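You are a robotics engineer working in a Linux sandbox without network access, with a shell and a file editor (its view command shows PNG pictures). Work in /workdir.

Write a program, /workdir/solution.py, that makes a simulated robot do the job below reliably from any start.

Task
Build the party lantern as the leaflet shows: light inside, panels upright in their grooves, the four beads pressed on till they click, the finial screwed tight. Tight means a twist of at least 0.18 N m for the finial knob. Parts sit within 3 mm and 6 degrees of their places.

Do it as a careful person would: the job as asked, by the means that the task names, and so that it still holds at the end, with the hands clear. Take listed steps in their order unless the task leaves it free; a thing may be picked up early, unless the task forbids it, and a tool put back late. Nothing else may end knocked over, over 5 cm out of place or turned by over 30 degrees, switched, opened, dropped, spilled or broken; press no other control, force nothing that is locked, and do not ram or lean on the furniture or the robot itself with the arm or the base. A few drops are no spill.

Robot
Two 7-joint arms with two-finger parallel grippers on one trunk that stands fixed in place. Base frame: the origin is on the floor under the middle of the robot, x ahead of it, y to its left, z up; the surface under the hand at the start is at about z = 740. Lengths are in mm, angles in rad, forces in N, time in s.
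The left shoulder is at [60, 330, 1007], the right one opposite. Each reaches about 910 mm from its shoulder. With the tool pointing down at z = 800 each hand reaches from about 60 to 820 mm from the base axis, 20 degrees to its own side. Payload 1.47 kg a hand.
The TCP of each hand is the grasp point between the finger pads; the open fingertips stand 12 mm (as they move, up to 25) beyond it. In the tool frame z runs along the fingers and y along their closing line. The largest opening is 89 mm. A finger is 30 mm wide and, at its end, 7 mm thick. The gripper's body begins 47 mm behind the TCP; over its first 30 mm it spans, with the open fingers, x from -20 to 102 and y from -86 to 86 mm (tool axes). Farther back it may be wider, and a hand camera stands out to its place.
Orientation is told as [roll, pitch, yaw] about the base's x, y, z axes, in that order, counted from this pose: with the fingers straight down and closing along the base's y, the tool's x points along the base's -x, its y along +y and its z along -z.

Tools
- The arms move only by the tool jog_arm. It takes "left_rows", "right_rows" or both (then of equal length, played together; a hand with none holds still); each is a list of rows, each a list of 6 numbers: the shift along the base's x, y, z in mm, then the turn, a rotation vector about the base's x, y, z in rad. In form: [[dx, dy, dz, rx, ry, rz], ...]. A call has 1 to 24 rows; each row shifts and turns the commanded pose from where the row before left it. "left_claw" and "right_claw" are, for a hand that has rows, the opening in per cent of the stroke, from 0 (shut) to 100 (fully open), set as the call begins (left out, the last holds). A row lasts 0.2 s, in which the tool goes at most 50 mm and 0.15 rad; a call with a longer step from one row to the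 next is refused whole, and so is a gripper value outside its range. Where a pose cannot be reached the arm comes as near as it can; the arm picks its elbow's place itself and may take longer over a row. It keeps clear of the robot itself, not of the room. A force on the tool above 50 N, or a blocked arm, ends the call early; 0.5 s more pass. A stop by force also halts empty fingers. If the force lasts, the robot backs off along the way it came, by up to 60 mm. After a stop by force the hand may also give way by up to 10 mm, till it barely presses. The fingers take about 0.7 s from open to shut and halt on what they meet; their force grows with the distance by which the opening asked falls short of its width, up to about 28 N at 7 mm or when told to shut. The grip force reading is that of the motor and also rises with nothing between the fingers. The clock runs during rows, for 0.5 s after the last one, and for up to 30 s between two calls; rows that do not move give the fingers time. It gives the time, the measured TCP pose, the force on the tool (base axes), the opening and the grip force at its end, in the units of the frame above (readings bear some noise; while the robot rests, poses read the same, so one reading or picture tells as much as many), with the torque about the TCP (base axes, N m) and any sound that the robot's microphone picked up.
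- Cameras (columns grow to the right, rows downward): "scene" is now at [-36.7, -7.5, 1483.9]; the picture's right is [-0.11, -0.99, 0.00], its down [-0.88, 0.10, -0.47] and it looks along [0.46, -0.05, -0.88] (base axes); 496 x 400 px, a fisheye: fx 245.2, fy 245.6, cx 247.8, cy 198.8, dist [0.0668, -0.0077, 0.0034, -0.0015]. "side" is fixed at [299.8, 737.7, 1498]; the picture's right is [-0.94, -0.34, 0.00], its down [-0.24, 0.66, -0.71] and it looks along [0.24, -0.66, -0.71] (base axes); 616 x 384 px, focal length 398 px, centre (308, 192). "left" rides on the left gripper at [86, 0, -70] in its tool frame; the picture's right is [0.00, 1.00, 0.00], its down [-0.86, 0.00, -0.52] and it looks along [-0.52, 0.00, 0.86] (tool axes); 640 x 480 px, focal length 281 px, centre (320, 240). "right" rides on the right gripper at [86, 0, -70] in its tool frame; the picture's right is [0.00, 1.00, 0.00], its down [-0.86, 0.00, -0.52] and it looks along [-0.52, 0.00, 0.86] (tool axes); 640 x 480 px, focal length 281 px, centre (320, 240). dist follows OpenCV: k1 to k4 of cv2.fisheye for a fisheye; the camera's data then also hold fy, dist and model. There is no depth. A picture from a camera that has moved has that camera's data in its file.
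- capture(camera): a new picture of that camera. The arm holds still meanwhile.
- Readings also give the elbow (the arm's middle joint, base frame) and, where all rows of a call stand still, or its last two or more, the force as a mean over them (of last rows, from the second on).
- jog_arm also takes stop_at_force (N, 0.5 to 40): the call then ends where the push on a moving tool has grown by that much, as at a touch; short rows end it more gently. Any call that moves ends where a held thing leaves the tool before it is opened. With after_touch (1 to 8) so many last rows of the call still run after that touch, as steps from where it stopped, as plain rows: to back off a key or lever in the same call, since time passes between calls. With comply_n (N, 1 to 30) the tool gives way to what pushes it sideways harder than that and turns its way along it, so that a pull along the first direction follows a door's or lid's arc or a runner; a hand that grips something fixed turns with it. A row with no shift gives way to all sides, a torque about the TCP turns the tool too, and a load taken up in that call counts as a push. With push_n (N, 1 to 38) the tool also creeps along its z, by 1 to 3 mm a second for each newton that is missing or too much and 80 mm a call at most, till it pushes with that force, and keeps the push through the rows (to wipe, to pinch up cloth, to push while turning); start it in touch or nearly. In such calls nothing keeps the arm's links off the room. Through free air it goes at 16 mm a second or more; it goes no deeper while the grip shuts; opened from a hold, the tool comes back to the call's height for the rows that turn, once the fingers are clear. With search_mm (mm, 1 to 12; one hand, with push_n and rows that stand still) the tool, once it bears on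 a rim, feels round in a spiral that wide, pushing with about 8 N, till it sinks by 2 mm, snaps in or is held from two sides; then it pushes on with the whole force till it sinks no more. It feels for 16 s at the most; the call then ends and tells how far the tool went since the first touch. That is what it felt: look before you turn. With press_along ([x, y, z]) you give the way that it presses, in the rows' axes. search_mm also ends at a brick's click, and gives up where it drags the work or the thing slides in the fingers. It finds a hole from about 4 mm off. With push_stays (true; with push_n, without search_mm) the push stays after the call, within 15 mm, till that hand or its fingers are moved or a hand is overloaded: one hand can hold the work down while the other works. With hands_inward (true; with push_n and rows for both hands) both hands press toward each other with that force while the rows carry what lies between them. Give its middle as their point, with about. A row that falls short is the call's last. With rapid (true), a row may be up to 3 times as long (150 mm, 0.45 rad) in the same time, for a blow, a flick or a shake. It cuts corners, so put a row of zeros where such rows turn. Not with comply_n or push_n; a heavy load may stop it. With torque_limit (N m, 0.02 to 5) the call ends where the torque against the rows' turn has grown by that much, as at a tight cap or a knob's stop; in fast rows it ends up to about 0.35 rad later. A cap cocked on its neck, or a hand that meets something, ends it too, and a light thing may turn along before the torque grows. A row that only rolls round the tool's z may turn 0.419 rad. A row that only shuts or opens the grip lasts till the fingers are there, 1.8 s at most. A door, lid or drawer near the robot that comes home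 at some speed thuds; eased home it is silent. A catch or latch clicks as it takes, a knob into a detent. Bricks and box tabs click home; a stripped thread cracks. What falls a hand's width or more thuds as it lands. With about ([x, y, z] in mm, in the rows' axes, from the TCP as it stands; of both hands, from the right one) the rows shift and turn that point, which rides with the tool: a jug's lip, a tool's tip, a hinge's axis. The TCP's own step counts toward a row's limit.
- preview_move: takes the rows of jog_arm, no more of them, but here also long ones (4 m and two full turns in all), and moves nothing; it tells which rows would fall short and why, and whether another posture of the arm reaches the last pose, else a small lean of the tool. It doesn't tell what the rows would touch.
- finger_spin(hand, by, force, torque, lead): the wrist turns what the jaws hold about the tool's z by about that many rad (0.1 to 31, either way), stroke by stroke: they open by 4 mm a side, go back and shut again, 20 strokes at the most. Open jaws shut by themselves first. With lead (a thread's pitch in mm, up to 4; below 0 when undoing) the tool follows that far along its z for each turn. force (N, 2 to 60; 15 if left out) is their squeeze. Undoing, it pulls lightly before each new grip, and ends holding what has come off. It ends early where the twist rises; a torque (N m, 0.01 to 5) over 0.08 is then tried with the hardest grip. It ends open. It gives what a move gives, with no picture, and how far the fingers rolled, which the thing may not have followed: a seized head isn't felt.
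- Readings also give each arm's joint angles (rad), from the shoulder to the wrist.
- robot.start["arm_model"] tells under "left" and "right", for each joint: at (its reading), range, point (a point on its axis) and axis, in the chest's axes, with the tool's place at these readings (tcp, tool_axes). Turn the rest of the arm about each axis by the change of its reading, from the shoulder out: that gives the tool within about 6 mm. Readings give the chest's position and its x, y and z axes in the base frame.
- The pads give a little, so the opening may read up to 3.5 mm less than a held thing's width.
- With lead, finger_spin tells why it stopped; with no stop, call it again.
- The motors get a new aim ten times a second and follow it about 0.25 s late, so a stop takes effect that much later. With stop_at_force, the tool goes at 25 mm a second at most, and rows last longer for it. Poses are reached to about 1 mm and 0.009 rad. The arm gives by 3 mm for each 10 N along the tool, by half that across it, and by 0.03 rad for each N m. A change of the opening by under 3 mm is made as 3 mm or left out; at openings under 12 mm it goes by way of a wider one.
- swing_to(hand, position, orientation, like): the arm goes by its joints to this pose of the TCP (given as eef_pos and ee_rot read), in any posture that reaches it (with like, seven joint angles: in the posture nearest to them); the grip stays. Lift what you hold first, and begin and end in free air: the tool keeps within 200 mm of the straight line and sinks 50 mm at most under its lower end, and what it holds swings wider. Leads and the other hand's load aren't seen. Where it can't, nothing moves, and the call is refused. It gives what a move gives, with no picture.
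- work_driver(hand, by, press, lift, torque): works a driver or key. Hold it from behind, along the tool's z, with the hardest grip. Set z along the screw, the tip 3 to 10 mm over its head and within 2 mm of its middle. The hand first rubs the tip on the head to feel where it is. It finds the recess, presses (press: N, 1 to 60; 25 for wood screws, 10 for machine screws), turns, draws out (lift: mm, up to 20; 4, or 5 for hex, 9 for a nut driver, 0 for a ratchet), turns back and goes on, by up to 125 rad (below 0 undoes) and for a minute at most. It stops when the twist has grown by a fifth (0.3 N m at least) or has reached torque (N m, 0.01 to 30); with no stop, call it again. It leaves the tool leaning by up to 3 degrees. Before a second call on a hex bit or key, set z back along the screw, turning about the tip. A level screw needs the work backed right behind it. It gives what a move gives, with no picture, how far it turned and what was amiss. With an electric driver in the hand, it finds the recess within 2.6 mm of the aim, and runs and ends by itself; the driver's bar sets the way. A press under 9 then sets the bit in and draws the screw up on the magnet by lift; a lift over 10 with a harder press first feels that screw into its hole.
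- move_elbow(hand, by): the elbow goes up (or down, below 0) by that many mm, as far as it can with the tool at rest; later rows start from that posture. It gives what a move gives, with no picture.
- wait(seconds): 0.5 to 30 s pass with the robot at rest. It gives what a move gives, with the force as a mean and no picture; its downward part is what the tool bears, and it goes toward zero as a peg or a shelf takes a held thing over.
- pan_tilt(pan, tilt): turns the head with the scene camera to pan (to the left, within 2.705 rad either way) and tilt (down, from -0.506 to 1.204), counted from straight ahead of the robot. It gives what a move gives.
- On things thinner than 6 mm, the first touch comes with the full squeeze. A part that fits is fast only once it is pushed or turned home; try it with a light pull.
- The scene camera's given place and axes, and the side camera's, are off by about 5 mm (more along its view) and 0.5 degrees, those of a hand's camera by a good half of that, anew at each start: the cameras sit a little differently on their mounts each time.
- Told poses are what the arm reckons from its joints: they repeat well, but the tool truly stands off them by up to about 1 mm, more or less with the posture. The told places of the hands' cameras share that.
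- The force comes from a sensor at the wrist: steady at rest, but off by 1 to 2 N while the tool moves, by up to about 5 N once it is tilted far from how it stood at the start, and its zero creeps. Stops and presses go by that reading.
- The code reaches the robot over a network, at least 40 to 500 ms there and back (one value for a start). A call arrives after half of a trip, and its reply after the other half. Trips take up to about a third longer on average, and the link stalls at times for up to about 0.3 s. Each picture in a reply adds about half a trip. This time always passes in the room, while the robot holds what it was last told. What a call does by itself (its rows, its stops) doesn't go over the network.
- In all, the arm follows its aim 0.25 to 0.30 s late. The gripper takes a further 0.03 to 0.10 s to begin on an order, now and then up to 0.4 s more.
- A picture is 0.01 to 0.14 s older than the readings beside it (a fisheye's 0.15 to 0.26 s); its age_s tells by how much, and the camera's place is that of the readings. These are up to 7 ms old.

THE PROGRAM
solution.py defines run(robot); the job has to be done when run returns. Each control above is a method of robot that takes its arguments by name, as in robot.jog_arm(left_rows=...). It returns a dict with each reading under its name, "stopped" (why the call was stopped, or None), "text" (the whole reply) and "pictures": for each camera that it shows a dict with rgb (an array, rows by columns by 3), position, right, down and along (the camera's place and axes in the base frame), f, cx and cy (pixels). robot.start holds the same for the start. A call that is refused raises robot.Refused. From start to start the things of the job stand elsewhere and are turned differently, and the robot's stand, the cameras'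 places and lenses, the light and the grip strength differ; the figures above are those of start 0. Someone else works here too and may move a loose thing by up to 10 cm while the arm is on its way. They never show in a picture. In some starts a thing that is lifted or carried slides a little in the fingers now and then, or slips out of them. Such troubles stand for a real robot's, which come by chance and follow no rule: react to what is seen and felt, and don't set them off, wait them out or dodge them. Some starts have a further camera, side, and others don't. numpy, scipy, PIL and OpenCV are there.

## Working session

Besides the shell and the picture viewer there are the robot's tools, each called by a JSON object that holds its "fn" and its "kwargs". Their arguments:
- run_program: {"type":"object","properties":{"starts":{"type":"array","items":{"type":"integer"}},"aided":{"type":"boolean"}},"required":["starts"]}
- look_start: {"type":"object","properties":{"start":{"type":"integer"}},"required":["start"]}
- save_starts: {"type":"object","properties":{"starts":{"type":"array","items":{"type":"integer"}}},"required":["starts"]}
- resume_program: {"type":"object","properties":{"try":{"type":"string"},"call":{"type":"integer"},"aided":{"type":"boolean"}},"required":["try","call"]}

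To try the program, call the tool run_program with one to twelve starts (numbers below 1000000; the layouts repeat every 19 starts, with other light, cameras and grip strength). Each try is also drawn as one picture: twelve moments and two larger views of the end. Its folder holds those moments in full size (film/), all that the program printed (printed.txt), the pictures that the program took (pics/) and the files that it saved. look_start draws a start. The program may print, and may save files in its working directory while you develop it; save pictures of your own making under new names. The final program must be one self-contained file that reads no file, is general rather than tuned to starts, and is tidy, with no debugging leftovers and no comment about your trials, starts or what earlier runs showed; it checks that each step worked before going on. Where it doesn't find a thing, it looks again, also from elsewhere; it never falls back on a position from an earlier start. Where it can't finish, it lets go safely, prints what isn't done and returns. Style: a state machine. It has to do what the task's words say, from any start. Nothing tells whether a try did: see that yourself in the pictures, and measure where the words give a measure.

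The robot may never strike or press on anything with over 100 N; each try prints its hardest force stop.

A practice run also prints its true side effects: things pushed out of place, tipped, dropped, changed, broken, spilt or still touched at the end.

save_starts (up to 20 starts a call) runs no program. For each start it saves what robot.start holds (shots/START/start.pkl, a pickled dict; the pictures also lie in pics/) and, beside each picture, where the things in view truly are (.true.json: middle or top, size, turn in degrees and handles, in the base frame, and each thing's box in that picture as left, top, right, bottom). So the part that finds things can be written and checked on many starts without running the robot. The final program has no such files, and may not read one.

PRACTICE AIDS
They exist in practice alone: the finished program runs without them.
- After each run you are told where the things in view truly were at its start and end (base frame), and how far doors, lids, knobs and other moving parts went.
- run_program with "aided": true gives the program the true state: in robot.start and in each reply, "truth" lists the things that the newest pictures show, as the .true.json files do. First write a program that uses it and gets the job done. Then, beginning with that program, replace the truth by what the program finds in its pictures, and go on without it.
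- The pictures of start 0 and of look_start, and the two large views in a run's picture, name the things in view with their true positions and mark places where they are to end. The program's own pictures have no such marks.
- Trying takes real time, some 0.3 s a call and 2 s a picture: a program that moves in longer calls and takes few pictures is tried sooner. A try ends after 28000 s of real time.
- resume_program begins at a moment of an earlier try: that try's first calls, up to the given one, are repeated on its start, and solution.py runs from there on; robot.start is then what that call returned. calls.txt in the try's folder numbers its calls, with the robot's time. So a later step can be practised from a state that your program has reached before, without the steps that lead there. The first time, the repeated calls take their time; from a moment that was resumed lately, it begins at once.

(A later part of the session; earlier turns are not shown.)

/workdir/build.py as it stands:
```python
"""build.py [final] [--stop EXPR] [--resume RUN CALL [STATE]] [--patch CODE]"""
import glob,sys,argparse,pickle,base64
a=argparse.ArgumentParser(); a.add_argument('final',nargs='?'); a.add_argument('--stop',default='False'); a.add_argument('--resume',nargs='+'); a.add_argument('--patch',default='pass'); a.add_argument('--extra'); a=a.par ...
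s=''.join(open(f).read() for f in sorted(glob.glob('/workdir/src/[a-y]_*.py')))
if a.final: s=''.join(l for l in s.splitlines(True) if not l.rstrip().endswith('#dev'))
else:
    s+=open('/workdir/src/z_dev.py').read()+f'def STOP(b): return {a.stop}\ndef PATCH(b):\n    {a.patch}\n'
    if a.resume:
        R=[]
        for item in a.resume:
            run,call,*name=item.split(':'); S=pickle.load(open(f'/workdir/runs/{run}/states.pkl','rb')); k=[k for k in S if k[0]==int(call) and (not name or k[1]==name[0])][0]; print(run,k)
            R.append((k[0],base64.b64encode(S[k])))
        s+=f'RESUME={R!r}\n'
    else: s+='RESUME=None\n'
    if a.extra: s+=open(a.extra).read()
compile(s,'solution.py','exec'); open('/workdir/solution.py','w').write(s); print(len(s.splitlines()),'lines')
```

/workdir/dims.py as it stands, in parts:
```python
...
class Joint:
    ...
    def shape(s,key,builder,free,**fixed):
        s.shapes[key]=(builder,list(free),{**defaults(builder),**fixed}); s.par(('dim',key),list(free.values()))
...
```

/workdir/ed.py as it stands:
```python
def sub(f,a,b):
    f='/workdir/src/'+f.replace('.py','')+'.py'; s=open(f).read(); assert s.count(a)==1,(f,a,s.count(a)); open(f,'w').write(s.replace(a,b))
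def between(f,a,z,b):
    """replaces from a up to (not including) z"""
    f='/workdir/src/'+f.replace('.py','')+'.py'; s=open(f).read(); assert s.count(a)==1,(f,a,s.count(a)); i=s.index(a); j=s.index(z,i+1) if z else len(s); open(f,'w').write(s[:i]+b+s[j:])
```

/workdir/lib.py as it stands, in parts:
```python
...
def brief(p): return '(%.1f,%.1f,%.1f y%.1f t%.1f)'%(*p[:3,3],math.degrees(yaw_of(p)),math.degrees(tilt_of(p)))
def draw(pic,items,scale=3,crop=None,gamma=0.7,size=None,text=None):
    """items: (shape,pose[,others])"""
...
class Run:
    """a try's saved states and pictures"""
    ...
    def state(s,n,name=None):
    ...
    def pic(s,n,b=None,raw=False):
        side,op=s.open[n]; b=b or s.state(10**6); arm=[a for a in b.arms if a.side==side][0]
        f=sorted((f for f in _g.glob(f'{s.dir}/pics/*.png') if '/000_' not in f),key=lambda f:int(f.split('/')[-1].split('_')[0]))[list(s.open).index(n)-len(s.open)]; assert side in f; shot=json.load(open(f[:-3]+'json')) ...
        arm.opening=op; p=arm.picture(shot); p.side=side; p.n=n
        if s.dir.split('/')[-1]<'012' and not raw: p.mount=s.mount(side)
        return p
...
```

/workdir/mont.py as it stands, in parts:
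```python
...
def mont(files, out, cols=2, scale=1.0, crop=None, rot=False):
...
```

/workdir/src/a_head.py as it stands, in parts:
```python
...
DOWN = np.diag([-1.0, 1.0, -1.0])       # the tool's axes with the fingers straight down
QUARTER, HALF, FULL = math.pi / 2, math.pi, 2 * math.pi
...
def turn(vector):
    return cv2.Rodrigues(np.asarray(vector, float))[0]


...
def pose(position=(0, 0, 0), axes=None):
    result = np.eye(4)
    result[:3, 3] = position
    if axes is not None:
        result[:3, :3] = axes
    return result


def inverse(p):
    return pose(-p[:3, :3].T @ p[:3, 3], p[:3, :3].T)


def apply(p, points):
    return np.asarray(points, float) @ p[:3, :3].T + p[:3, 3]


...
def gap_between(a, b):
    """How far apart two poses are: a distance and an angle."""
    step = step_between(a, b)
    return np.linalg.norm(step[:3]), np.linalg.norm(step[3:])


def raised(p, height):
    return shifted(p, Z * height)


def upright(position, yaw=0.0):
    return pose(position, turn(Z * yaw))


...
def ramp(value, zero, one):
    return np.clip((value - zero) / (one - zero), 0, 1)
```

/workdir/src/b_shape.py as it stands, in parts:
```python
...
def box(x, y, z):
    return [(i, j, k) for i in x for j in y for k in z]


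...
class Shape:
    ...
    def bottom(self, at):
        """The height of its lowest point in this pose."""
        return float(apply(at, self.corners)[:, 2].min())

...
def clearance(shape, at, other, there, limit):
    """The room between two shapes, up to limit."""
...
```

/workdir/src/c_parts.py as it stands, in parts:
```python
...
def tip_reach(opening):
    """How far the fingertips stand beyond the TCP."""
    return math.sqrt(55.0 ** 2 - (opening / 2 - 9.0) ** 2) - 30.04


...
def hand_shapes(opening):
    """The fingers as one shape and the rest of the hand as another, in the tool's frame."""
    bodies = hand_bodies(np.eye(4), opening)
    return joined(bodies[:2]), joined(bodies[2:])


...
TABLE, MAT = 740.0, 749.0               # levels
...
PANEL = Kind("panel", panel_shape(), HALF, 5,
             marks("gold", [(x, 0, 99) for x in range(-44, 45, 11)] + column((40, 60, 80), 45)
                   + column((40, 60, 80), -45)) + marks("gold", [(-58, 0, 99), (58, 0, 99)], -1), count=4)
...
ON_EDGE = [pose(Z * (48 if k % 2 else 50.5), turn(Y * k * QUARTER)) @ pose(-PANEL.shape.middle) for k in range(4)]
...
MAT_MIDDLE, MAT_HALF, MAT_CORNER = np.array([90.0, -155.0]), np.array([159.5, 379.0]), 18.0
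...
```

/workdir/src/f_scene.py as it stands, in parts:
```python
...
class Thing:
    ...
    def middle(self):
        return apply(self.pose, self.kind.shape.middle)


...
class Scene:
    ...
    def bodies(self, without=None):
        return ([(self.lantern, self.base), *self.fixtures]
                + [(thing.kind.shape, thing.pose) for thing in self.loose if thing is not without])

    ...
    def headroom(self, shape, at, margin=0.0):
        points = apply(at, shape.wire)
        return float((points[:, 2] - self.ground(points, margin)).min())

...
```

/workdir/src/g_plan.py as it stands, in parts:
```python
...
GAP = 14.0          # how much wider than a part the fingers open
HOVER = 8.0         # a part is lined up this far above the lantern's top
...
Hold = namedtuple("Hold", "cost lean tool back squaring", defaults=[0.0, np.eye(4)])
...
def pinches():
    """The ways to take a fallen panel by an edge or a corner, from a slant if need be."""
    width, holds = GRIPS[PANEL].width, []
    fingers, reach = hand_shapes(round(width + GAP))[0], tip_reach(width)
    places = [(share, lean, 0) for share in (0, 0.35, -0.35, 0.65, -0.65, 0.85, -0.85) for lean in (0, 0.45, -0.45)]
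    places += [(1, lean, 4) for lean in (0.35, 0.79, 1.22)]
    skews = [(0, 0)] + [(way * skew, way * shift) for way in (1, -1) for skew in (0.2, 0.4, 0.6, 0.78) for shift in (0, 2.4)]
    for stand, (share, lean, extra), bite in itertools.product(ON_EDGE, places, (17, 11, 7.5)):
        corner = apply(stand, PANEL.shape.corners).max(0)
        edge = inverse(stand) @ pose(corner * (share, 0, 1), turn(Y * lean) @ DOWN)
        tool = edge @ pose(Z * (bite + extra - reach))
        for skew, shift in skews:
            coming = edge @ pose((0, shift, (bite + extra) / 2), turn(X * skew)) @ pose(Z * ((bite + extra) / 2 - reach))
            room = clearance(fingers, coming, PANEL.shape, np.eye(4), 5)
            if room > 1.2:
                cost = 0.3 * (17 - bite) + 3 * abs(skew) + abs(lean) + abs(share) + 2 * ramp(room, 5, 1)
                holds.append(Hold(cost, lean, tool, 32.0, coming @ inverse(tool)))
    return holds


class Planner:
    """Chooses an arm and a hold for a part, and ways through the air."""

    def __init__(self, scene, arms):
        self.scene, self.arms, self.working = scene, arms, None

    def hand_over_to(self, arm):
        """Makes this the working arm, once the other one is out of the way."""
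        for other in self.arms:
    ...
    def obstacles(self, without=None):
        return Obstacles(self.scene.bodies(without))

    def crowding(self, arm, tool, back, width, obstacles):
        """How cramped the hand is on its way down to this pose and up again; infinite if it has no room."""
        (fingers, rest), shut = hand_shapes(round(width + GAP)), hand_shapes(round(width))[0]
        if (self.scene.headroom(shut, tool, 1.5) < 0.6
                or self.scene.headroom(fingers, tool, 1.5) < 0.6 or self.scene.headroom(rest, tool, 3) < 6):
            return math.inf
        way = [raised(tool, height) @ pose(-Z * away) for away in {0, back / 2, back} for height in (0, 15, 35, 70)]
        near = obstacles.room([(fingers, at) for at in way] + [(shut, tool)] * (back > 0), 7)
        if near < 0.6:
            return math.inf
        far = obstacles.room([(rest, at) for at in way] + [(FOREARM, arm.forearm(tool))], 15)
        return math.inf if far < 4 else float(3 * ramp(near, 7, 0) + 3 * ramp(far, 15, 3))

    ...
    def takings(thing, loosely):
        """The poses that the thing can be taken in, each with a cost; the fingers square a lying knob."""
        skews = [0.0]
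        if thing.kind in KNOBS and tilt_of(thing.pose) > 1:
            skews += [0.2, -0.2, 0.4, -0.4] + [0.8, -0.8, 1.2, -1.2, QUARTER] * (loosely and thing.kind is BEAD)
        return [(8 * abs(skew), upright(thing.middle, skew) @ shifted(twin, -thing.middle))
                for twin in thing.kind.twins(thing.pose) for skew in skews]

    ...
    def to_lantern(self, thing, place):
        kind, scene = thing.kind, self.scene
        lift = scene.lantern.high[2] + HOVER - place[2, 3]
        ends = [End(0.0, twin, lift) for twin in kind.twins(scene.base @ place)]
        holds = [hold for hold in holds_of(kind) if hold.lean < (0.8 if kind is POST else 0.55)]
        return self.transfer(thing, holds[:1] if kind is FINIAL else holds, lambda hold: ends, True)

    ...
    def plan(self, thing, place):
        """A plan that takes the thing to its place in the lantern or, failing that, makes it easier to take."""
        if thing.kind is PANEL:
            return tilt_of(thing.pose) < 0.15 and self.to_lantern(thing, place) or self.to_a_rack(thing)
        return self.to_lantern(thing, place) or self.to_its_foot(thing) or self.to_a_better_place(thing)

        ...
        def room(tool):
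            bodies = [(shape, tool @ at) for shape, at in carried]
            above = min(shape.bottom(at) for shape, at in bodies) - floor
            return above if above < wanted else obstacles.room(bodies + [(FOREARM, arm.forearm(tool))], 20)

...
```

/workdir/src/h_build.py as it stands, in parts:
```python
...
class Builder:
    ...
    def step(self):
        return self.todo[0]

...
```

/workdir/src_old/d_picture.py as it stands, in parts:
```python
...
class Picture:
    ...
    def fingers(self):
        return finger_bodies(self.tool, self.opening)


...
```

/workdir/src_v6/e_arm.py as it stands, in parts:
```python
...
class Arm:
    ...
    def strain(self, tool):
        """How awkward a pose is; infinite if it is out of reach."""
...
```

```bash
cd /workdir && cat > t30.py <<'EOF'
from lib import *
import lib
class Fake:
    def preview_move(s,**k): return {'text':'ok'}
lib.note=lambda *a: print('   ',*[brief(x) if isinstance(x,np.ndarray) and x.shape==(4,4) else round(x,2) if isinstance(x,float) else x for x in a])
r=Run('020_start73'); b=r.state(171,'choose'); sc=b.scene; pl=b.planner; pl.hand_over_to=lambda a:None
for arm in b.arms: arm.robot=Fake()
th=sc.loose[-1]; print(brief(th.pose), apply(inverse(sc.base)@th.pose,box((-48,48),(0,),(0,101))).round(1))
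for x in sc.loose: print(x.kind.name,x.middle.round())
t=time.time(); print(pl.plan(th,b.step.place),time.time()-t)
width=4; obstacles=pl.obstacles(th)
(fingers, rest), shut = hand_shapes(round(width + GAP)), hand_shapes(round(width))[0]
rows=[]
for hold in pinches():
    for cost,twin in pl.takings(th,True):
        tool=twin@hold.squaring@hold.tool
        if tool[2,2]<-0.4 and fingers.bottom(tool)>TABLE-1:
            way=[raised(tool, height) @ pose(-Z * away) for away in {0, 16, 32} for height in (0, 15, 35, 70)]
            rows.append((round(hold.cost,1),round(math.degrees(math.acos(-tool[2,2]))),apply(inverse(sc.base),tool[:3,3]).round().tolist(),round(sc.headroom(shut,tool,1.5),1),round(sc.headroom(fingers,tool,1.5),1),round(sc.headroom(rest,tool,3),1),round(float(obstacles.room([(fingers,at) for at in way],7)),1),round(float(obstacles.room([(rest,at) for at in way],15)),1),[round(a.strain(tool),1) for a in b.arms]))
print(len(rows))
rows.sort(key=lambda r:-min(r[3],r[4],r[5]-5,r[6],r[7]-3.4))
for x in rows[:12]: print(x)
b2=r.state(194,'tick_off'); q=r.pic(194); p=r.pic(171)
mont([draw(p,[(PANEL.shape,th.pose,sc.bodies(th))],crop=[120,100,520,480],scale=1.5),draw(q,[(PANEL.shape,b2.thing.pose,b2.scene.bodies(b2.thing))],crop=[120,100,520,480],scale=1.5)],'v/a.png',2,1)
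EOF
python3 t30.py
```

```text
(562.3,226.2,754.8 y-150.0 t79.4) [[ 15.9 172.6   1.1]
 [ 78.7  95.7  19.7]
 [-59.3 114.2  13.8]
 [  3.5  37.4  32.4]]
panel [458. 372. 800.]
panel [518. 371. 800.]
large roof [ 447. -107.  804.]
top frame [ 612. -102.  755.]
small roof [ 643. -307.  761.]
bead [439. -13. 759.]
finial [ 552. -210.  762.]
bead [394.  26. 759.]
bead [398.  83. 759.]
bead [494. 190. 759.]
panel [593. 187. 764.]
None 1.9441502094268799
866
(np.float64(8.6), 45, [86.0, 98.0, 35.0], 7.6, 2.6, 24.0, 3.3, 13.6, [inf, inf])
(np.float64(9.0), 50, [86.0, 102.0, 34.0], 8.0, 2.6, 17.6, 6.3, 15.0, [inf, inf])
(np.float64(8.1), 50, [86.0, 102.0, 34.0], 8.0, 2.6, 17.6, 6.3, 15.0, [inf, inf])
(np.float64(8.6), 45, [86.0, 98.0, 35.0], 7.6, 2.6, 24.1, 3.2, 14.0, [inf, inf])
(np.float64(8.1), 39, [85.0, 95.0, 36.0], 7.7, 3.1, 28.4, 2.0, 7.5, [inf, inf])
(np.float64(7.4), 54, [82.0, 112.0, 33.0], 8.3, 2.5, 7.0, 7.0, 15.0, [inf, inf])
(np.float64(9.0), 39, [85.0, 95.0, 36.0], 7.7, 3.1, 28.4, 2.0, 15.0, [inf, inf])
(np.float64(7.4), 54, [82.0, 112.0, 33.0], 8.3, 2.5, 7.0, 7.0, 15.0, [inf, inf])
(np.float64(8.3), 60, [88.0, 102.0, 32.0], 8.0, 1.9, 7.7, 5.1, 15.0, [inf, inf])
(np.float64(7.4), 60, [88.0, 102.0, 32.0], 8.0, 1.9, 7.7, 5.1, 15.0, [inf, inf])
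(np.float64(7.8), 59, [87.0, 108.0, 32.0], 7.3, 1.3, 8.4, 7.0, 11.4, [inf, inf])
(np.float64(7.8), 59, [87.0, 108.0, 32.0], 7.3, 1.3, 8.4, 7.0, 11.4, [inf, inf])
```

View /workdir/v/a.png

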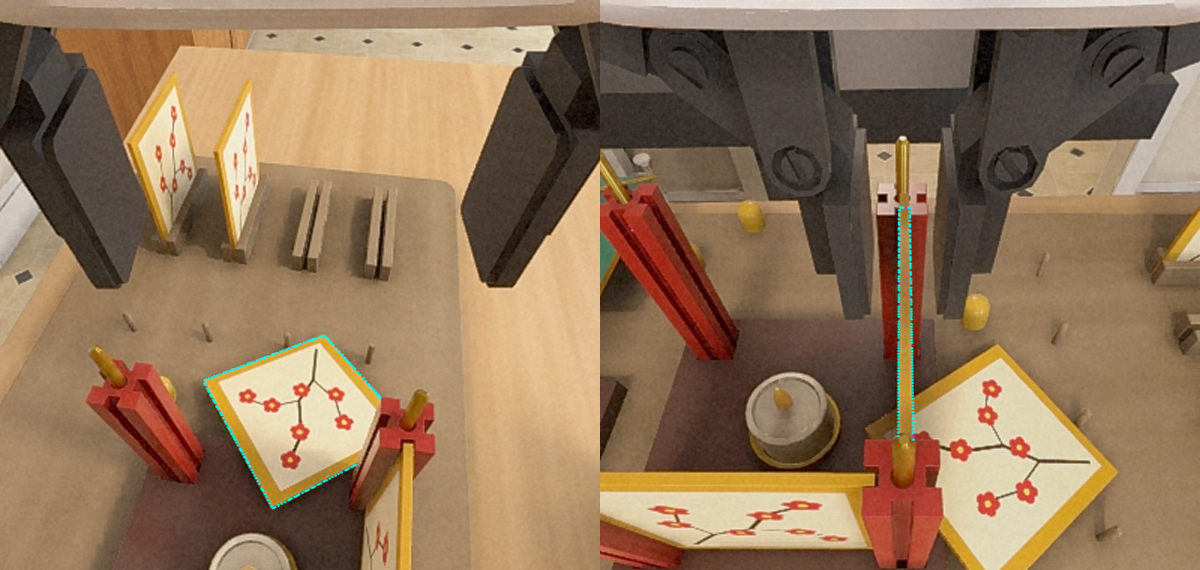

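```bash
cd /workdir && cat > t31.py <<'EOF'
from lib import *
import lib
r=Run('020_start73'); b=r.state(171,'choose'); sc=b.scene; pl=b.planner
th=sc.loose[-1]
print('headroom',sc.headroom(PANEL.shape,th.pose),PANEL.shape.bottom(th.pose), 'truth middle 594,186,765', th.middle)
th.pose=raised(th.pose,float(sys.argv[1]))
width=4; obstacles=pl.obstacles(th)
(fingers, rest), shut = hand_shapes(round(width + GAP)), hand_shapes(round(width))[0]
rows=[]
for hold in pinches():
    for cost,twin in pl.takings(th,True):
        tool=twin@hold.squaring@hold.tool
        if tool[2,2]<-0.4 and fingers.bottom(tool)>TABLE-1 and min(a.strain(tool) for a in b.arms)<99:
            way=[raised(tool, height) @ pose(-Z * away) for away in {0, 16, 32} for height in (0, 15, 35, 70)]
            rows.append((round(float(hold.cost),1),round(math.degrees(math.acos(-tool[2,2]))),apply(inverse(sc.base),tool[:3,3]).round().tolist(),round(sc.headroom(shut,tool,1.5),1),round(sc.headroom(fingers,tool,1.5),1),round(sc.headroom(rest,tool,3),1),round(float(obstacles.room([(fingers,at) for at in way],7)),1),round(float(obstacles.room([(rest,at) for at in way],15)),1),[round(a.strain(tool),1) for a in b.arms]))
print(len(rows))
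rows.sort(key=lambda r:-min(r[3],r[4],r[5]-5,r[6],r[7]-3.4))
for x in rows[:8]: print(x)
EOF
python3 t31.py 0; python3 t31.py 2; python3 t26.py 2>&1 | cut -c1-200
```

```text
headroom -2.553922095139228 746.4460779048608 truth middle 594,186,765 [592.74 186.96 764.11]
532
(7.4, 39, [-63.0, 106.0, 33.0], 5.1, 0.6, 17.4, 1.0, 6.0, [2.2, 4.4])
(6.6, 39, [-55.0, 99.0, 33.0], 5.4, 0.8, 10.6, 2.9, 3.9, [2.2, 4.3])
(7.2, 39, [-57.0, 98.0, 35.0], 7.0, 2.4, 13.3, 3.2, 3.8, [2.2, 4.2])
(7.3, 39, [-57.0, 97.0, 33.0], 4.6, 0.1, 11.0, 2.5, 3.8, [2.2, 4.2])
(6.2, 49, [-59.0, 96.0, 33.0], 5.8, 0.9, 4.6, 1.6, 3.9, [7.1, 4.9])
(6.2, 49, [-59.0, 96.0, 33.0], 6.4, 0.9, 4.6, 1.6, 3.9, [2.7, 4.7])
(6.8, 39, [-61.0, 107.0, 32.0], 3.5, -1.0, 10.5, 2.2, 4.8, [2.2, 4.4])
(7.5, 39, [-63.0, 105.0, 31.0], 2.8, -1.8, 15.1, -0.4, 6.2, [2.2, 4.4])
headroom -2.553922095139228 746.4460779048608 truth middle 594,186,765 [592.74 186.96 764.11]
540
(7.4, 39, [-63.0, 106.0, 35.0], 7.1, 2.6, 19.4, 2.2, 6.2, [2.2, 4.4])
(6.6, 39, [-55.0, 99.0, 35.0], 7.4, 2.8, 12.6, 2.6, 4.3, [2.2, 4.3])
(6.8, 39, [-61.0, 107.0, 34.0], 5.5, 1.0, 12.5, 3.1, 4.0, [2.2, 4.4])
(6.2, 49, [-59.0, 96.0, 35.0], 7.8, 2.9, 6.6, 2.3, 3.8, [7.1, 4.9])
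(6.2, 49, [-59.0, 96.0, 35.0], 8.4, 2.9, 6.6, 2.3, 3.8, [2.7, 4.7])
(7.3, 39, [-57.0, 97.0, 35.0], 6.6, 2.1, 13.0, 3.1, 3.8, [2.2, 4.2])
(7.2, 39, [-57.0, 98.0, 37.0], 9.0, 4.4, 15.3, 3.3, 3.8, [2.2, 4.2])
(7.5, 39, [-63.0, 105.0, 33.0], 4.8, 0.2, 17.1, 0.9, 6.6, [2.2, 4.4])
2720 1.2455205917358398
    found panel (593.6,407.9,769.5 y-88.5 t106.4) 0.86
018_start0 [213, 215] 0.5s
    plan panel left 19.32 lean 45.26 8.57 (594.6,354.6,786.2 y-8.1 t145.0) (581.2,481.4,862.6 y92.3 t139.3) ok
  planned in 2.4 (array([40.,  0.,  8.]), np.float64(45.0), 119.27267524622971, '(581.4,476.7,804.9 y92.3 t94.6)')
    found panel (356.2,311.2,765.3 y89.9 t39.3) 0.92
018_start14 [243, 247] 0.4s
    plan panel left 8.96 lean 25.78 1.87 (324.7,365.3,809.3 y-43.9 t117.6) (471.8,365.3,811.0 y-88.8 t120.4) ok
  planned in 2.9 (array([-33.,   0.,  43.]), np.float64(11.0), np.float64(86.2403093706098), '(472.9,315.0,753.0 y-88.8 t4.6)')
    found panel (487.4,1.1,798.6 y90.3 t29.8) 0.93
018_start9 [218, 220] 0.7s
    plan panel left 1.91 lean 0.0 0.0 (433.4,0.7,892.7 y-89.4 t150.2) (420.1,279.0,861.2 y90.1 t175.4) ok
  planned in 2.5 (array([ 0.,  0., 84.]), np.float64(0.0), 45.0, '(420.1,287.6,753.0 y90.1 t4.6)')
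    found panel (562.4,226.3,754.0 y-150.3 t79.3) 0.98
019_start73 [167, 169] 0.6s
    plan panel left 17.3 lean 0.0 7.16 (525.9,182.0,782.0 y-83.3 t141.5) (577.9,346.0,868.3 y-91.2 t175.4) ok
  planned in 0.8 (array([40.,  0., 18.]), np.float64(45.0), 89.93523145770769, '(577.4,323.2,804.9 y-91.2 t94.6)')
```

```bash
cd /workdir && python3 - <<'EOF'
from ed import *
between('g_plan','    skews = [(0, 0)] + [(way * skew','class Planner:','''    skews = [(1, 0, GAP / 2)] + list(itertools.product((1, -1), (0.2, 0.4, 0.6, 0.78, 0.95), (1.5, 3.5, 6)))
    for stand, (share, lean, extra), bite in itertools.product(ON_EDGE, places, (17, 11, 7.5, 5)):
        corner = apply(stand, PANEL.shape.corners).max(0)
        edge = inverse(stand) @ pose(corner * (share, 0, 1), turn(Y * lean) @ DOWN)
        depth = pose(Z * (bite + extra - reach))
        for way, skew, play in skews:       # play: between the panel's edge and the finger under it
            coming = edge @ pose(Y * way * width / 2, turn(X * -way * skew)) @ pose(Y * way * (play - (width + GAP) / 2))
            room = clearance(fingers, coming @ depth, PANEL.shape, np.eye(4), 5)
            if room > 1.2:
                cost = 0.3 * (17 - bite) + 3 * (bite < 6) + 3 * skew + abs(lean) + abs(share) + 2 * ramp(room, 5, 1)
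                holds.append(Hold(cost, lean, edge @ depth, 32.0, coming @ inverse(edge)))
    return holds


''')
sub('g_plan','''        return math.inf if far < 4 else float(3 * ramp(near, 7, 0) + 3 * ramp(far, 15, 3))''','''        return math.inf if far < 2.5 else float(3 * ramp(near, 7, 0) + 3 * ramp(far, 15, 3) + 4 * (far < 4))''')
sub('g_plan','''        lift = scene.lantern.high[2] + HOVER - place[2, 3]
''','''        if any(clearance(kind.shape, scene.base @ place, other.kind.shape, other.pose, 1) < 0
               for other in scene.loose if other is not thing):
            return None
        lift = scene.lantern.high[2] + HOVER - place[2, 3]
''')
EOF
python3 t26.py 2>&1 | cut -c1-200
cat > t32.py <<'EOF'
from lib import *
import lib
class Fake:
    def preview_move(s,**k): return {'text':'ok'}
r=Run('020_start73'); b=r.state(171,'choose'); sc=b.scene; pl=b.planner; pl.hand_over_to=lambda a:None
for arm in b.arms: arm.robot=Fake()
th=sc.loose[-1]
def show(t):
    t0=time.time(); p=pl.plan(th,b.step.place); print(t,'%.1fs'%(time.time()-t0),p and (p.hold.cost.round(1),apply(p.hold.tool,Z*tip_reach(4)).round(),np.degrees(gap_between(p.hold.squaring,np.eye(4))[1]).round(),brief(p.pick.part@p.hold.tool)))
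show('as is')
for name,xy in (('front',(MAT_MIDDLE[0]-MAT_HALF[0]+25,60)),('back',(MAT_MIDDLE[0]+MAT_HALF[0]-25,-480)),('side',(10,MAT_MIDDLE[1]-MAT_HALF[1]+25))):
  for yaw in (0,0.3,0.78):
    th.pose=sc.mat@upright((*xy,2),yaw)@pose(axes=turn(X*QUARTER))@pose(-PANEL.shape.middle); show((name,yaw,th.middle.round()))
EOF
python3 t32.py
```

```text
4732 3.1731600761413574
    found panel (593.6,407.9,769.5 y-88.5 t106.4) 0.86
018_start0 [213, 215] 0.5s
    plan panel left 18.65 lean 0.0 11.85 (617.4,355.5,782.2 y50.5 t141.5) (582.3,453.7,870.8 y92.3 t175.4) ok
  planned in 3.3 (array([43.,  0., 18.]), np.float64(54.0), 111.84708060387766, '(581.4,476.7,804.9 y92.3 t94.6)')
    found panel (356.2,311.2,765.3 y89.9 t39.3) 0.92
018_start14 [243, 247] 0.3s
    plan panel left 8.87 lean 25.78 1.49 (324.2,364.9,808.7 y-43.9 t117.6) (471.8,365.3,811.0 y-88.8 t120.4) ok
  planned in 3.8 (array([-33.,   0.,  43.]), np.float64(11.0), np.float64(86.8610528057427), '(472.9,315.0,753.0 y-88.8 t4.6)')
    found panel (487.4,1.1,798.6 y90.3 t29.8) 0.93
018_start9 [218, 220] 0.8s
    plan panel left 1.91 lean 0.0 0.0 (433.4,0.7,892.7 y-89.4 t150.2) (420.1,279.0,861.2 y90.1 t175.4) ok
  planned in 5.2 (array([ 0.,  0., 84.]), np.float64(0.0), 45.0, '(420.1,287.6,753.0 y90.1 t4.6)')
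    found panel (562.4,226.3,754.0 y-150.3 t79.3) 0.98
019_start73 [167, 169] 0.8s
    plan panel left 21.32 lean 0.0 11.34 (527.8,183.4,781.7 y-83.3 t141.5) (577.9,346.2,870.8 y-91.2 t175.4) ok
  planned in 2.0 (array([43.,  0., 18.]), np.float64(45.0), 92.1758944996127, '(577.4,323.2,804.9 y-91.2 t94.6)')
as is 5.5s (np.float64(10.5), array([43.,  0., 18.]), np.float64(45.0), '(526.6,181.9,781.0 y-82.8 t141.2)')
('front', 0, array([412., 303., 751.])) 0.2s None
('front', 0.3, array([412., 303., 751.])) 0.2s None
('front', 0.78, array([412., 303., 751.])) 0.2s None
('back', 0, array([ 670., -242.,  751.])) 0.1s None
('back', 0.3, array([ 670., -242.,  751.])) 0.1s None
('back', 0.78, array([ 670., -242.,  751.])) 0.1s None
('side', 0, array([ 455., -267.,  751.])) 0.1s None
('side', 0.3, array([ 455., -267.,  751.])) 0.1s None
('side', 0.78, array([ 455., -267.,  751.])) 0.1s None
```

```bash
cd /workdir && python3 build.py --resume 019_start73:165:choose 018_start14:241 018_start0:211 018_start9:217 019_start57:383:choose --patch "b.shift=None; b.pulls=getattr(b,'pulls',0); b.n0=len(b.todo); b.tries=6" --stop "len(b.todo)<b.n0"
```

```text
019_start73 (165, 'choose')
018_start14 (241, 'choose')
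018_start0 (211, 'choose')
018_start9 (217, 'check')
019_start57 (383, 'choose')
2428 lines
```

{"fn": "resume_program", "kwargs": {"try": "019_start73", "call": 165}}

```text
start 73: the program ran to its end; ended at 470 s after 92 calls; force stops 0; side effects: none; picture: runs/021_start73/film.png
truly, at the start (base frame, mm): lantern base middle [580.0, 83.0, 822.0], turned -92.0 degrees; battery light middle [397.0, -210.0, 772.0], turned 148.0 degrees; lantern post middle [455.0, 242.0, 804.0], turned -92.0 degrees; lantern post middle [515.0, 240.0, 804.0], turned -92.0 degrees; lantern post middle [575.0, 238.0, 804.0], turned -92.0 degrees; lantern post middle [635.0, 236.0, 804.0], turned -92.0 degrees; blossom panel middle [458.0, 372.0, 799.0], turned -92.0 degrees; blossom panel middle [518.0, 370.0, 799.0], turned -92.0 degrees; blossom panel middle [578.0, 368.0, 799.0], turned -92.0 degrees; blossom panel middle [638.0, 366.0, 799.0], turned -92.0 degrees; top frame middle [612.0, -103.0, 755.0], turned -92.0 degrees; large roof middle [447.0, -108.0, 804.0], turned -92.0 degrees; small roof middle [643.0, -309.0, 761.0], turned 152.0 degrees; corner bead middle [439.0, -13.0, 759.0], turned 122.0 degrees; corner bead middle [398.0, 82.0, 759.0], turned 63.0 degrees; corner bead middle [495.0, 189.0, 759.0], turned -43.0 degrees
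truly, at the end (base frame, mm): lantern base middle [581.0, 82.0, 822.0], turned -92.0 degrees; battery light middle [582.0, 82.0, 792.0], turned -140.0 degrees; lantern post middle [634.0, 25.0, 816.0], turned -93.0 degrees; lantern post middle [529.0, 139.0, 816.0], turned -1.0 degrees; lantern post middle [524.0, 29.0, 816.0], turned 178.0 degrees; lantern post middle [638.0, 134.0, 816.0], turned -1.0 degrees; blossom panel middle [459.0, 372.0, 799.0], turned -92.0 degrees; blossom panel middle [519.0, 370.0, 799.0], turned -92.0 degrees; blossom panel middle [584.0, 137.0, 819.0], turned 177.0 degrees; blossom panel middle [637.0, 79.0, 819.0], turned -93.0 degrees; top frame middle [612.0, -103.0, 755.0], turned -92.0 degrees; large roof middle [447.0, -108.0, 804.0], turned -92.0 degrees; small roof middle [643.0, -309.0, 761.0], turned 153.0 degrees; corner bead middle [439.0, -13.0, 759.0], turned 123.0 degrees; corner bead middle [398.0, 82.0, 759.0], turned 63.0 degrees; corner bead middle [464.0, 233.0, 759.0], turned -40.0 degrees
stopped for development
```

```bash
cd /workdir && python3 lg.py 021_start73 -w 170 | head -120
```

```text
# 021_start73
== choose call 165 clock 0 real 0 cpu 1 panel 11 tries 6
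== search call 165 clock 0 real 0 cpu 1 panel 11 tries 6
166 L[32.5 5.0 -123.7 -0.003 -0.003 0.002]x5 c100.00 -> t318.9 [613.2 168.5 944.2] [-0.002 -0.002 -3.0] F[0 -0.4 -0.1] T[0.03 0 0.04] o88.5
 found panel (562.2,226.1,754.7 y-150.2 t79.4) 0.98
== choose call 167 clock 319 real 7 cpu 1 panel 11 tries 6
== inspect call 167 clock 319 real 7 cpu 1 panel 11 tries 6
168 L[11.3 23.2 0 0 -0 0.02]x2 c100.00 -> t320.8 [624.0 192.2 944.3] [-0.002 -0.002 -3.0] F[0 -0.3 -0.3] T[0.03 0.01 0.03] o88.5
170 L[-28.3 -38.2 0 0 0 -1.6]x14 c100.00 -> t324.6 [595.5 154.4 943.9] [-0.005 -0.002 1.7] F[0.1 -0.1 -0.1] T[-0.01 0.04 0.03] o88.5
 inspected panel (562.4,226.2,754.8 y-150.0 t79.4) 0.98 0.92 headroom -2.50
== choose call 171 clock 325 real 25 cpu 2 panel 11 tries 6
 plan panel left 20.76 lean 0.00 10.53 (526.6,182.0,781.0 y131.4 t38.8) (638.9,391.9,870.8 y88.8 t4.6) ok
== approach call 173 clock 325 real 42 cpu 6 panel 11 tries 6
174 L[-88.3 19.2 -45.6 0.108 -0.694 0.561]x10 c20.22 -> t332.8 [507.2 173.5 898.5] [-0.656 0.185 2.2] F[0.2 -0.5 -0.1] T[0.09 0.01 0.04] o18.5
 track panel (561.5,225.4,755.0 y-150.2 t79.4) 0.93 192 moved 1.18
== reach call 175 clock 333 real 52 cpu 6 panel 11 tries 7
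176 L[-1.0 -0.626 0.174 0 0 -0.004]x1 -> t334.0 [506.5 172.6 898.6] [-0.655 0.185 2.2] F[0.2 -0.1 0.2] T[0.04 0.02 0] o18.5
177 L[0 0 -92.5 0 0 0]x6 saf=6 -> t338.8 [506.6 173.0 806.0] [-0.655 0.185 2.2] F[0 -0.4 0.2] T[0.07 0.01 0.02] o18.5
 track panel (562.4,225.6,754.8 y-151.1 t79.4) 0.57 201 moved 0.90
179 L[0 0 0 -0 -0 -0.018]x1 -> t340.1 [506.5 173.4 806.0] [-0.655 0.185 2.2] F[0.1 -0.4 0.3] T[0.06 0.02 0.01] o18.5
180 L[18.4 7.9 -24.9 0 0 0]x16 saf=4 -> t344.1 [525.6 180.8 781.1] [-0.655 0.185 2.2] F[-0.2 -0.2 0.4] T[0.04 0.01 0] o18.5
 track panel (561.9,225.3,755.4 y-150.8 t79.5) 0.60 268 moved 0.60
== grasp call 181 clock 344 real 95 cpu 6 panel 11 tries 7
182 L[0 0 0 0 0 0]x1 c0.00 -> t345.8 [525.8 180.8 781.4] [-0.661 0.183 2.2] F[-0.5 0.1 2.7] T[0.26 -0.13 0.08] o9.5
183 L[0 0 28.0 0 0 0]x2 saf=20 -> t347.6 [525.4 180.8 808.6] [-0.658 0.183 2.2] F[0.1 -0.4 1.9] T[0.16 -0.06 0.03] o6.4
184 L[-0.2 0.61 64.8 0 0.001 0.008]x2 -> t348.7 [524.5 182.4 872.1] [-0.653 0.178 2.2] F[-0.5 1.8 -0.6] T[0.18 0.21 0.15] o3.6
185 L[0 0 1.9 -0 -0 0]x1 -> t349.7 [525.3 181.5 874.8] [-0.653 0.178 2.2] F[-0.8 1.8 -0.2] T[0.17 0.22 0.17] o3.6
 held (-18.3,0.2,68.2 y0.1 t89.9) 0.83 0.00 168
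== carry call 186 clock 350 real 161 cpu 6 panel 11 tries 7
187 L[113.5 209.7 62.0 0.002 0.733 -0.657]x17 -> t354.1 [638.7 390.8 937.3] [-0.005 -0.076 1.6] F[-0.1 0 -0.5] T[0.01 0 0.03] o3.6
188 L[0 0 -35.0 0 -0 0]x1 saf=6 -> t356.3 [639.2 391.4 902.2] [-0.003 -0.076 1.6] F[0 0 -0.3] T[-0.01 0 0.03] o3.6
== find_slot call 188 clock 356 real 202 cpu 6 panel 11 tries 7
 held (-19.2,0.3,66.6 y-0.1 t90.0) 0.68 0.50 166
 slid (-12.4,0.2,100.6 y0.0 t90.0) 0.81 0.57 190
 rack (638.4,368.4,749.0 y88.8 t0.0) (639.7,367.5,749.0 y88.1 t0.0) 0.88 78
190 L[1.8 2.3 34.1 0 -0 -0.012]x1 -> t358.3 [640.9 393.1 935.8] [0 -0.077 1.5] F[0.3 -0.2 -0.4] T[0.02 0.05 0.02] o3.6
191 L[-0.789 -0 0 0 0 0]x1 -> t359.2 [640.4 392.8 936.6] [0 -0.079 1.5] F[0.3 -0.2 -0.3] T[0.02 0.05 0.02] o3.6
 held (-12.1,0.1,100.4 y0.1 t90.0) 0.89 0.57 192
 rack (639.7,367.5,749.0 y88.1 t0.0) (639.8,366.0,749.1 y88.1 t0.0) 0.95 74
193 L[0.747 -1.1 -0.145 -0 -0 -0.001]x1 -> t360.6 [640.9 392.0 936.6] [0 -0.079 1.5] F[0.3 0 -0.3] T[-0.01 0.04 0.01] o3.6
194 L[-0.798 0 0 0 0 0]x1 -> t361.5 [640.8 392.2 936.6] [0 -0.079 1.5] F[0.1 0.1 -0.4] T[-0.02 0.02 0.01] o3.6
195 L[-0.698 0 0 0 0 0]x1 -> t362.4 [639.7 391.7 936.4] [0 -0.079 1.5] F[0.3 -0.1 -0.4] T[0.01 0.06 0.02] o3.6
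== enter call 195 clock 362 real 235 cpu 7 panel 11 tries 7
196 L[0 0 -24.0 0 0 0]x24 saf=3 -> t368.0 [639.3 392.2 911.9] [0 -0.079 1.5] F[0 -0.1 -0.6] T[-0.01 0.01 0.01] o3.6
197 L[0 0 -1.0 0 0 0]x1 saf=3 -> t368.9 [639.3 392.3 912.0] [0 -0.079 1.5] F[0.2 -0.1 -0.5] T[0 0.05 0.01] o3.6
 crept [0 0] 7.96 [0.2 -0.1 -0.5] [0 0.05 0.01]
== leave_in_rack call 197 clock 369 real 266 cpu 7 panel 11 tries 7
198 L[0 0 -7.0 0 0 0]x7 saf=3 -> t371.0 [639.1 392.0 904.5] [0 -0.079 1.5] F[0.2 0.1 -0.5] T[-0.02 0.03 0.04] o3.6
199 L[0 0 0 0 0 0]x1 c20.22 -> t372.2 [639.1 392.0 904.5] [0 -0.079 1.5] F[0.3 0.2 -0.3] T[-0.05 0.04 0.03] o17.9
200 L[0 0 55.0 0 0 0]x2 -> t373.4 [638.9 392.1 958.9] [0 -0.079 1.5] F[0.3 -0.5 -0.6] T[0.04 0.05 0.02] o17.9
== choose call 200 clock 373 real 296 cpu 7 panel 11 tries 7
== inspect call 200 clock 373 real 296 cpu 7 panel 11 tries 7
201 L[0.131 -15.5 -121.0 -0.08 0.004 -0.02]x5 c100.00 -> t375.1 [639.9 377.1 838.6] [-0.004 -0.003 1.5] F[0.1 -0.3 -0.5] T[0.04 0.02 0.02] o88.8
203 L[11.7 -15.1 60.0 -0 0 1.6]x17 c100.00 -> t379.6 [650.9 361.1 898.1] [0.002 0 3.1] F[0.1 -0.4 -0.4] T[0.04 0.02 0.01] o88.8
 inspected panel (642.2,425.1,791.8 y87.4 t90.1) 0.66 0.62 headroom -5.35
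== choose call 204 clock 380 real 316 cpu 8 panel 11 tries 7
 plan panel left 5.36 lean 25.78 0.45 (641.0,371.2,846.5 y-92.1 t25.9) (579.4,420.0,811.0 y-91.2 t59.6) ok
== approach call 206 clock 380 real 324 cpu 9 panel 11 tries 7
207 L[-10.2 -4.5 21.3 0.447 -0.358 1.5]x16 c20.22 -> t386.2 [640.8 357.5 919.5] [-0.016 0.445 -1.6] F[0.2 -0.1 -0.3] T[0.01 0.04 0] o17.6
 track panel (645.2,425.5,792.3 y87.7 t90.1) 0.91 158 moved 3.02
== reach call 208 clock 386 real 335 cpu 10 panel 11 tries 8
209 L[3.3 0.398 0.502 -0 0 0.004]x1 -> t387.5 [644.1 357.4 920.4] [-0.018 0.445 -1.6] F[0 -0.2 -0.4] T[0.01 0 0.01] o17.6
210 L[0 0 -45.0 0 0 0]x4 saf=6 -> t390.4 [644.5 357.7 875.3] [-0.009 0.448 -1.6] F[0.1 -0.1 -0.1] T[-0.02 0 0] o17.6
 track panel (645.1,426.2,792.0 y87.5 t90.1) 0.93 202 moved 0.76
212 L[-0.924 0 0 0 0 -0.007]x1 -> t391.6 [643.2 357.3 875.6] [-0.009 0.449 -1.6] F[0.3 0.1 -0.3] T[-0.03 0.03 0.01] o17.6
213 L[0.195 14.0 -28.8 0 0 0]x16 saf=4 -> t395.6 [643.5 371.9 845.9] [-0.009 0.449 -1.6] F[0 0 -0.3] T[-0.02 0 -0.01] o17.6
 track panel (645.3,426.0,790.9 y87.4 t90.1) 0.91 206 moved 0.29
== grasp call 214 clock 396 real 362 cpu 10 panel 11 tries 8
215 L[0 0 0 0 0 0]x1 c0.00 -> t397.1 [642.1 372.1 845.9] [-0.021 0.449 -1.6] F[-2.4 -0.6 0.7] T[-0.03 0.23 0.01] o3.6
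216 L[0 0 28.0 0 0 0]x2 saf=20 -> t398.9 [643.4 371.9 875.0] [-0.012 0.449 -1.6] F[0.2 0.2 -0.3] T[-0.05 0.03 0.01] o3.6
217 L[0.617 0.509 15.6 0 -0 0.002]x1 -> t399.9 [643.5 372.2 889.9] [-0.012 0.449 -1.6] F[0.2 -0.2 -0.6] T[0.01 0.02 0] o3.6
 held (23.9,0.1,72.8 y0.1 t64.3) 0.83 0.57 122
== carry call 218 clock 400 real 397 cpu 10 panel 11 tries 8
219 L[-64.7 48.3 -14.2 -1.5 0.001 0.03]x16 -> t404.1 [579.0 420.5 876.8] [0.002 -1.0 -1.6] F[0.4 -0.7 -0.2] T[0.09 0.08 0.01] o3.6
220 L[0 0 -35.0 0 -0 -0]x1 saf=6 -> t406.2 [578.8 420.4 840.7] [-0.002 -1.0 -1.6] F[0.4 -0.6 -0.6] T[0.03 0.1 -0.01] o3.6
== find_slot call 220 clock 406 real 427 cpu 10 panel 11 tries 8
 held (23.8,-0.2,73.6 y-0.1 t64.2) 0.78 0.46 156
 rack (578.4,369.7,749.0 y88.8 t0.0) (579.5,370.9,748.0 y88.0 t0.0) 0.89 107
222 L[2.1 1.9 0.294 -0 -0 -0.013]x1 -> t408.0 [580.7 422.2 841.1] [-0.002 -1.0 -1.6] F[0.2 -0.5 -0.6] T[0.03 0.05 0.02] o3.6
 held (23.5,-0.2,74.2 y0.0 t64.2) 0.77 0.48 155
 rack (579.5,370.9,749.0 y88.0 t0.0) (580.0,372.8,748.1 y88.0 t0.0) 0.87 107
224 L[0.549 2.5 0.077 0 -0 -0.001]x1 -> t409.8 [581.1 425.0 841.4] [-0.002 -1.0 -1.6] F[0.2 -0.5 -0.6] T[0.03 0.06 0.02] o3.6
225 L[0 -0.895 0 0 -0 0]x1 -> t410.8 [581.5 423.6 840.8] [-0.002 -1.0 -1.6] F[0.3 -0.5 -0.6] T[0.03 0.08 0] o3.6
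== enter call 225 clock 411 real 453 cpu 11 panel 11 tries 8
226 L[0 0 -22.0 0 0 0]x22 saf=3 -> t415.9 [581.4 423.8 818.9] [-0.002 -1.0 -1.6] F[0.3 -0.7 -0.4] T[0.07 0.09 0.01] o3.6
 crept [0 0] 8.19 [0.3 -0.7 -0.4] [0.07 0.09 0.01]
== leave_in_rack call 226 clock 416 real 486 cpu 11 panel 11 tries 8
227 L[0 0 -8.0 0 0 0]x8 saf=3 -> t418.2 [581.3 423.9 811.7] [-0.002 -1.0 -1.6] F[0 -0.6 -0.5] T[0.04 0.07 0.03] o3.6
228 L[0 0 0 0 0 0]x1 c20.22 -> t419.4 [581.3 423.9 811.7] [-0.002 -1.0 -1.6] F[0.4 -0.6 -0.2] T[0.04 0.08 -0.01] o17.9
229 L[0 0 55.0 0 0 0]x2 -> t420.6 [581.2 423.4 866.7] [-0.004 -1.0 -1.6] F[0 -1.0 -0.4] T[0.05 0.05 0.04] o17.9
== choose call 229 clock 421 real 535 cpu 11 panel 11 tries 8
== inspect call 229 clock 421 real 535 cpu 11 panel 11 tries 8
230 L[3.5 -44.5 32.2 1.0 -0.225 -0.386]x12 c100.00 -> t423.7 [585.4 380.3 898.5] [-0.005 -0.002 -2.1] F[0.3 -0.1 -0.3] T[-0.01 0.05 0.01] o88.8
232 L[5.0 -17.4 0 -0 -0 -1.6]x14 c100.00 -> t427.5 [590.1 363.3 898.3] [-0.004 0 2.6] F[0.3 -0.3 -0.1] T[0.03 0.06 0.02] o88.8
 inspected panel (580.4,380.1,749.0 y-91.7 t0.0) 0.95 0.88 headroom 0.00
== choose call 233 clock 428 real 566 cpu 12 panel 11 tries 8
 plan panel left 1.82 lean 0.00 0.00 (580.4,380.1,825.5 y88.3 t0.0) (581.9,137.3,843.9 y178.5 t0.1) ok
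== approach call 235 clock 428 real 572 cpu 13 panel 11 tries 8
236 L[-10.1 16.2 -3.6 0 0 -1.1]x11 c20.22 -> t432.8 [580.2 379.2 895.0] [-0.003 0 1.5] F[0.2 -0.1 0] T[0 0.05 0.01] o17.6
 track panel (580.3,379.5,748.9 y-91.6 t0.0) 0.90 202 moved 0.63
== reach call 237 clock 433 real 581 cpu 13 panel 11 tries 9
238 L[-0.088 -0.618 -0 -0 0 0.002]x1 -> t434.1 [580.2 379.2 895.1] [-0.003 -0.002 1.5] F[0.3 -0.3 0.1] T[0.03 0.05 0.01] o17.6
239 L[0 0 -69.8 0 0 0]x5 saf=6 -> t437.9 [580.5 378.9 824.9] [-0.002 0 1.5] F[0.2 -0.2 -0.1] T[-0.01 0.04 0.02] o17.6
 track panel (580.2,379.2,748.4 y-91.8 t0.0) 0.86 251 moved 0.36
== grasp call 240 clock 438 real 596 cpu 13 panel 11 tries 9
241 L[0 0 0 0 0 0]x1 c0.00 -> t439.4 [580.0 378.7 825.1] [0 0 1.5] F[-0.9 -0.2 0.5] T[0.02 0.13 -0.02] o3.6
242 L[0 0 28.0 0 0 0]x2 saf=20 -> t441.2 [580.4 378.3 853.6] [-0.004 0 1.5] F[0.2 0 -0.3] T[-0.02 0.02 0.03] o3.6
243 L[-0.128 -0.333 41.8 0 0 -0.004]x1 -> t442.2 [579.3 378.5 895.0] [-0.002 0 1.5] F[0.2 -0.2 -0.4] T[0 0.04 0.01] o3.6
 held (-1.0,0.2,77.9 y0.1 t0.1) 0.82 0.70 267
== carry call 244 clock 442 real 632 cpu 13 panel 11 tries 9
245 L[2.7 -241.7 119.0 0 -0 1.6]x18 -> t446.9 [583.2 136.1 1013.9] [0 -0.004 3.1] F[0 -0.1 -0.5] T[0.01 0.01 0.01] o3.6
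246 L[0 0 -35.0 0 -0 -0]x1 saf=6 -> t449.0 [583.0 136.7 978.9] [0 -0.001 3.1] F[0.2 -0.1 -0.3] T[-0.02 0.04 0.03] o3.6
== line_up call 246 clock 449 real 664 cpu 13 panel 11 tries 9
 held (-1.3,0.0,78.5 y0.0 t0.3) 0.74 0.72 268
 lantern (581.2,81.8,747.4 y-2.5 t0.2) 0.78 958
 error [2.0 -0.725 1.1 -0.01 -2.1 -21.7]
248 L[2.0 -0.753 0 0 -0 -0.022]x1 -> t450.4 [584.5 135.2 979.1] [0 -0.002 3.1] F[0.1 -0.2 0] T[0.01 0.04 0.02] o3.6
249 L[0 0.885 0 0 0 0]x1 -> t451.4 [585.1 136.8 979.3] [0 -0.002 3.1] F[0.1 -0.3 -0.1] T[0.02 0.02 0.02] o3.6
250 L[0 -0.715 0 0 0 0]x1 -> t452.4 [584.6 135.4 978.8] [0 -0.002 3.1] F[0.1 -0.2 -0.4] T[0.02 0.03 0.02] o3.6
251 L[0 0.685 0 0 0 0]x1 -> t453.3 [585.1 136.9 978.9] [0 -0.002 3.1] F[0.2 -0.1 -0.4] T[0 0.05 0.02] o3.6
```

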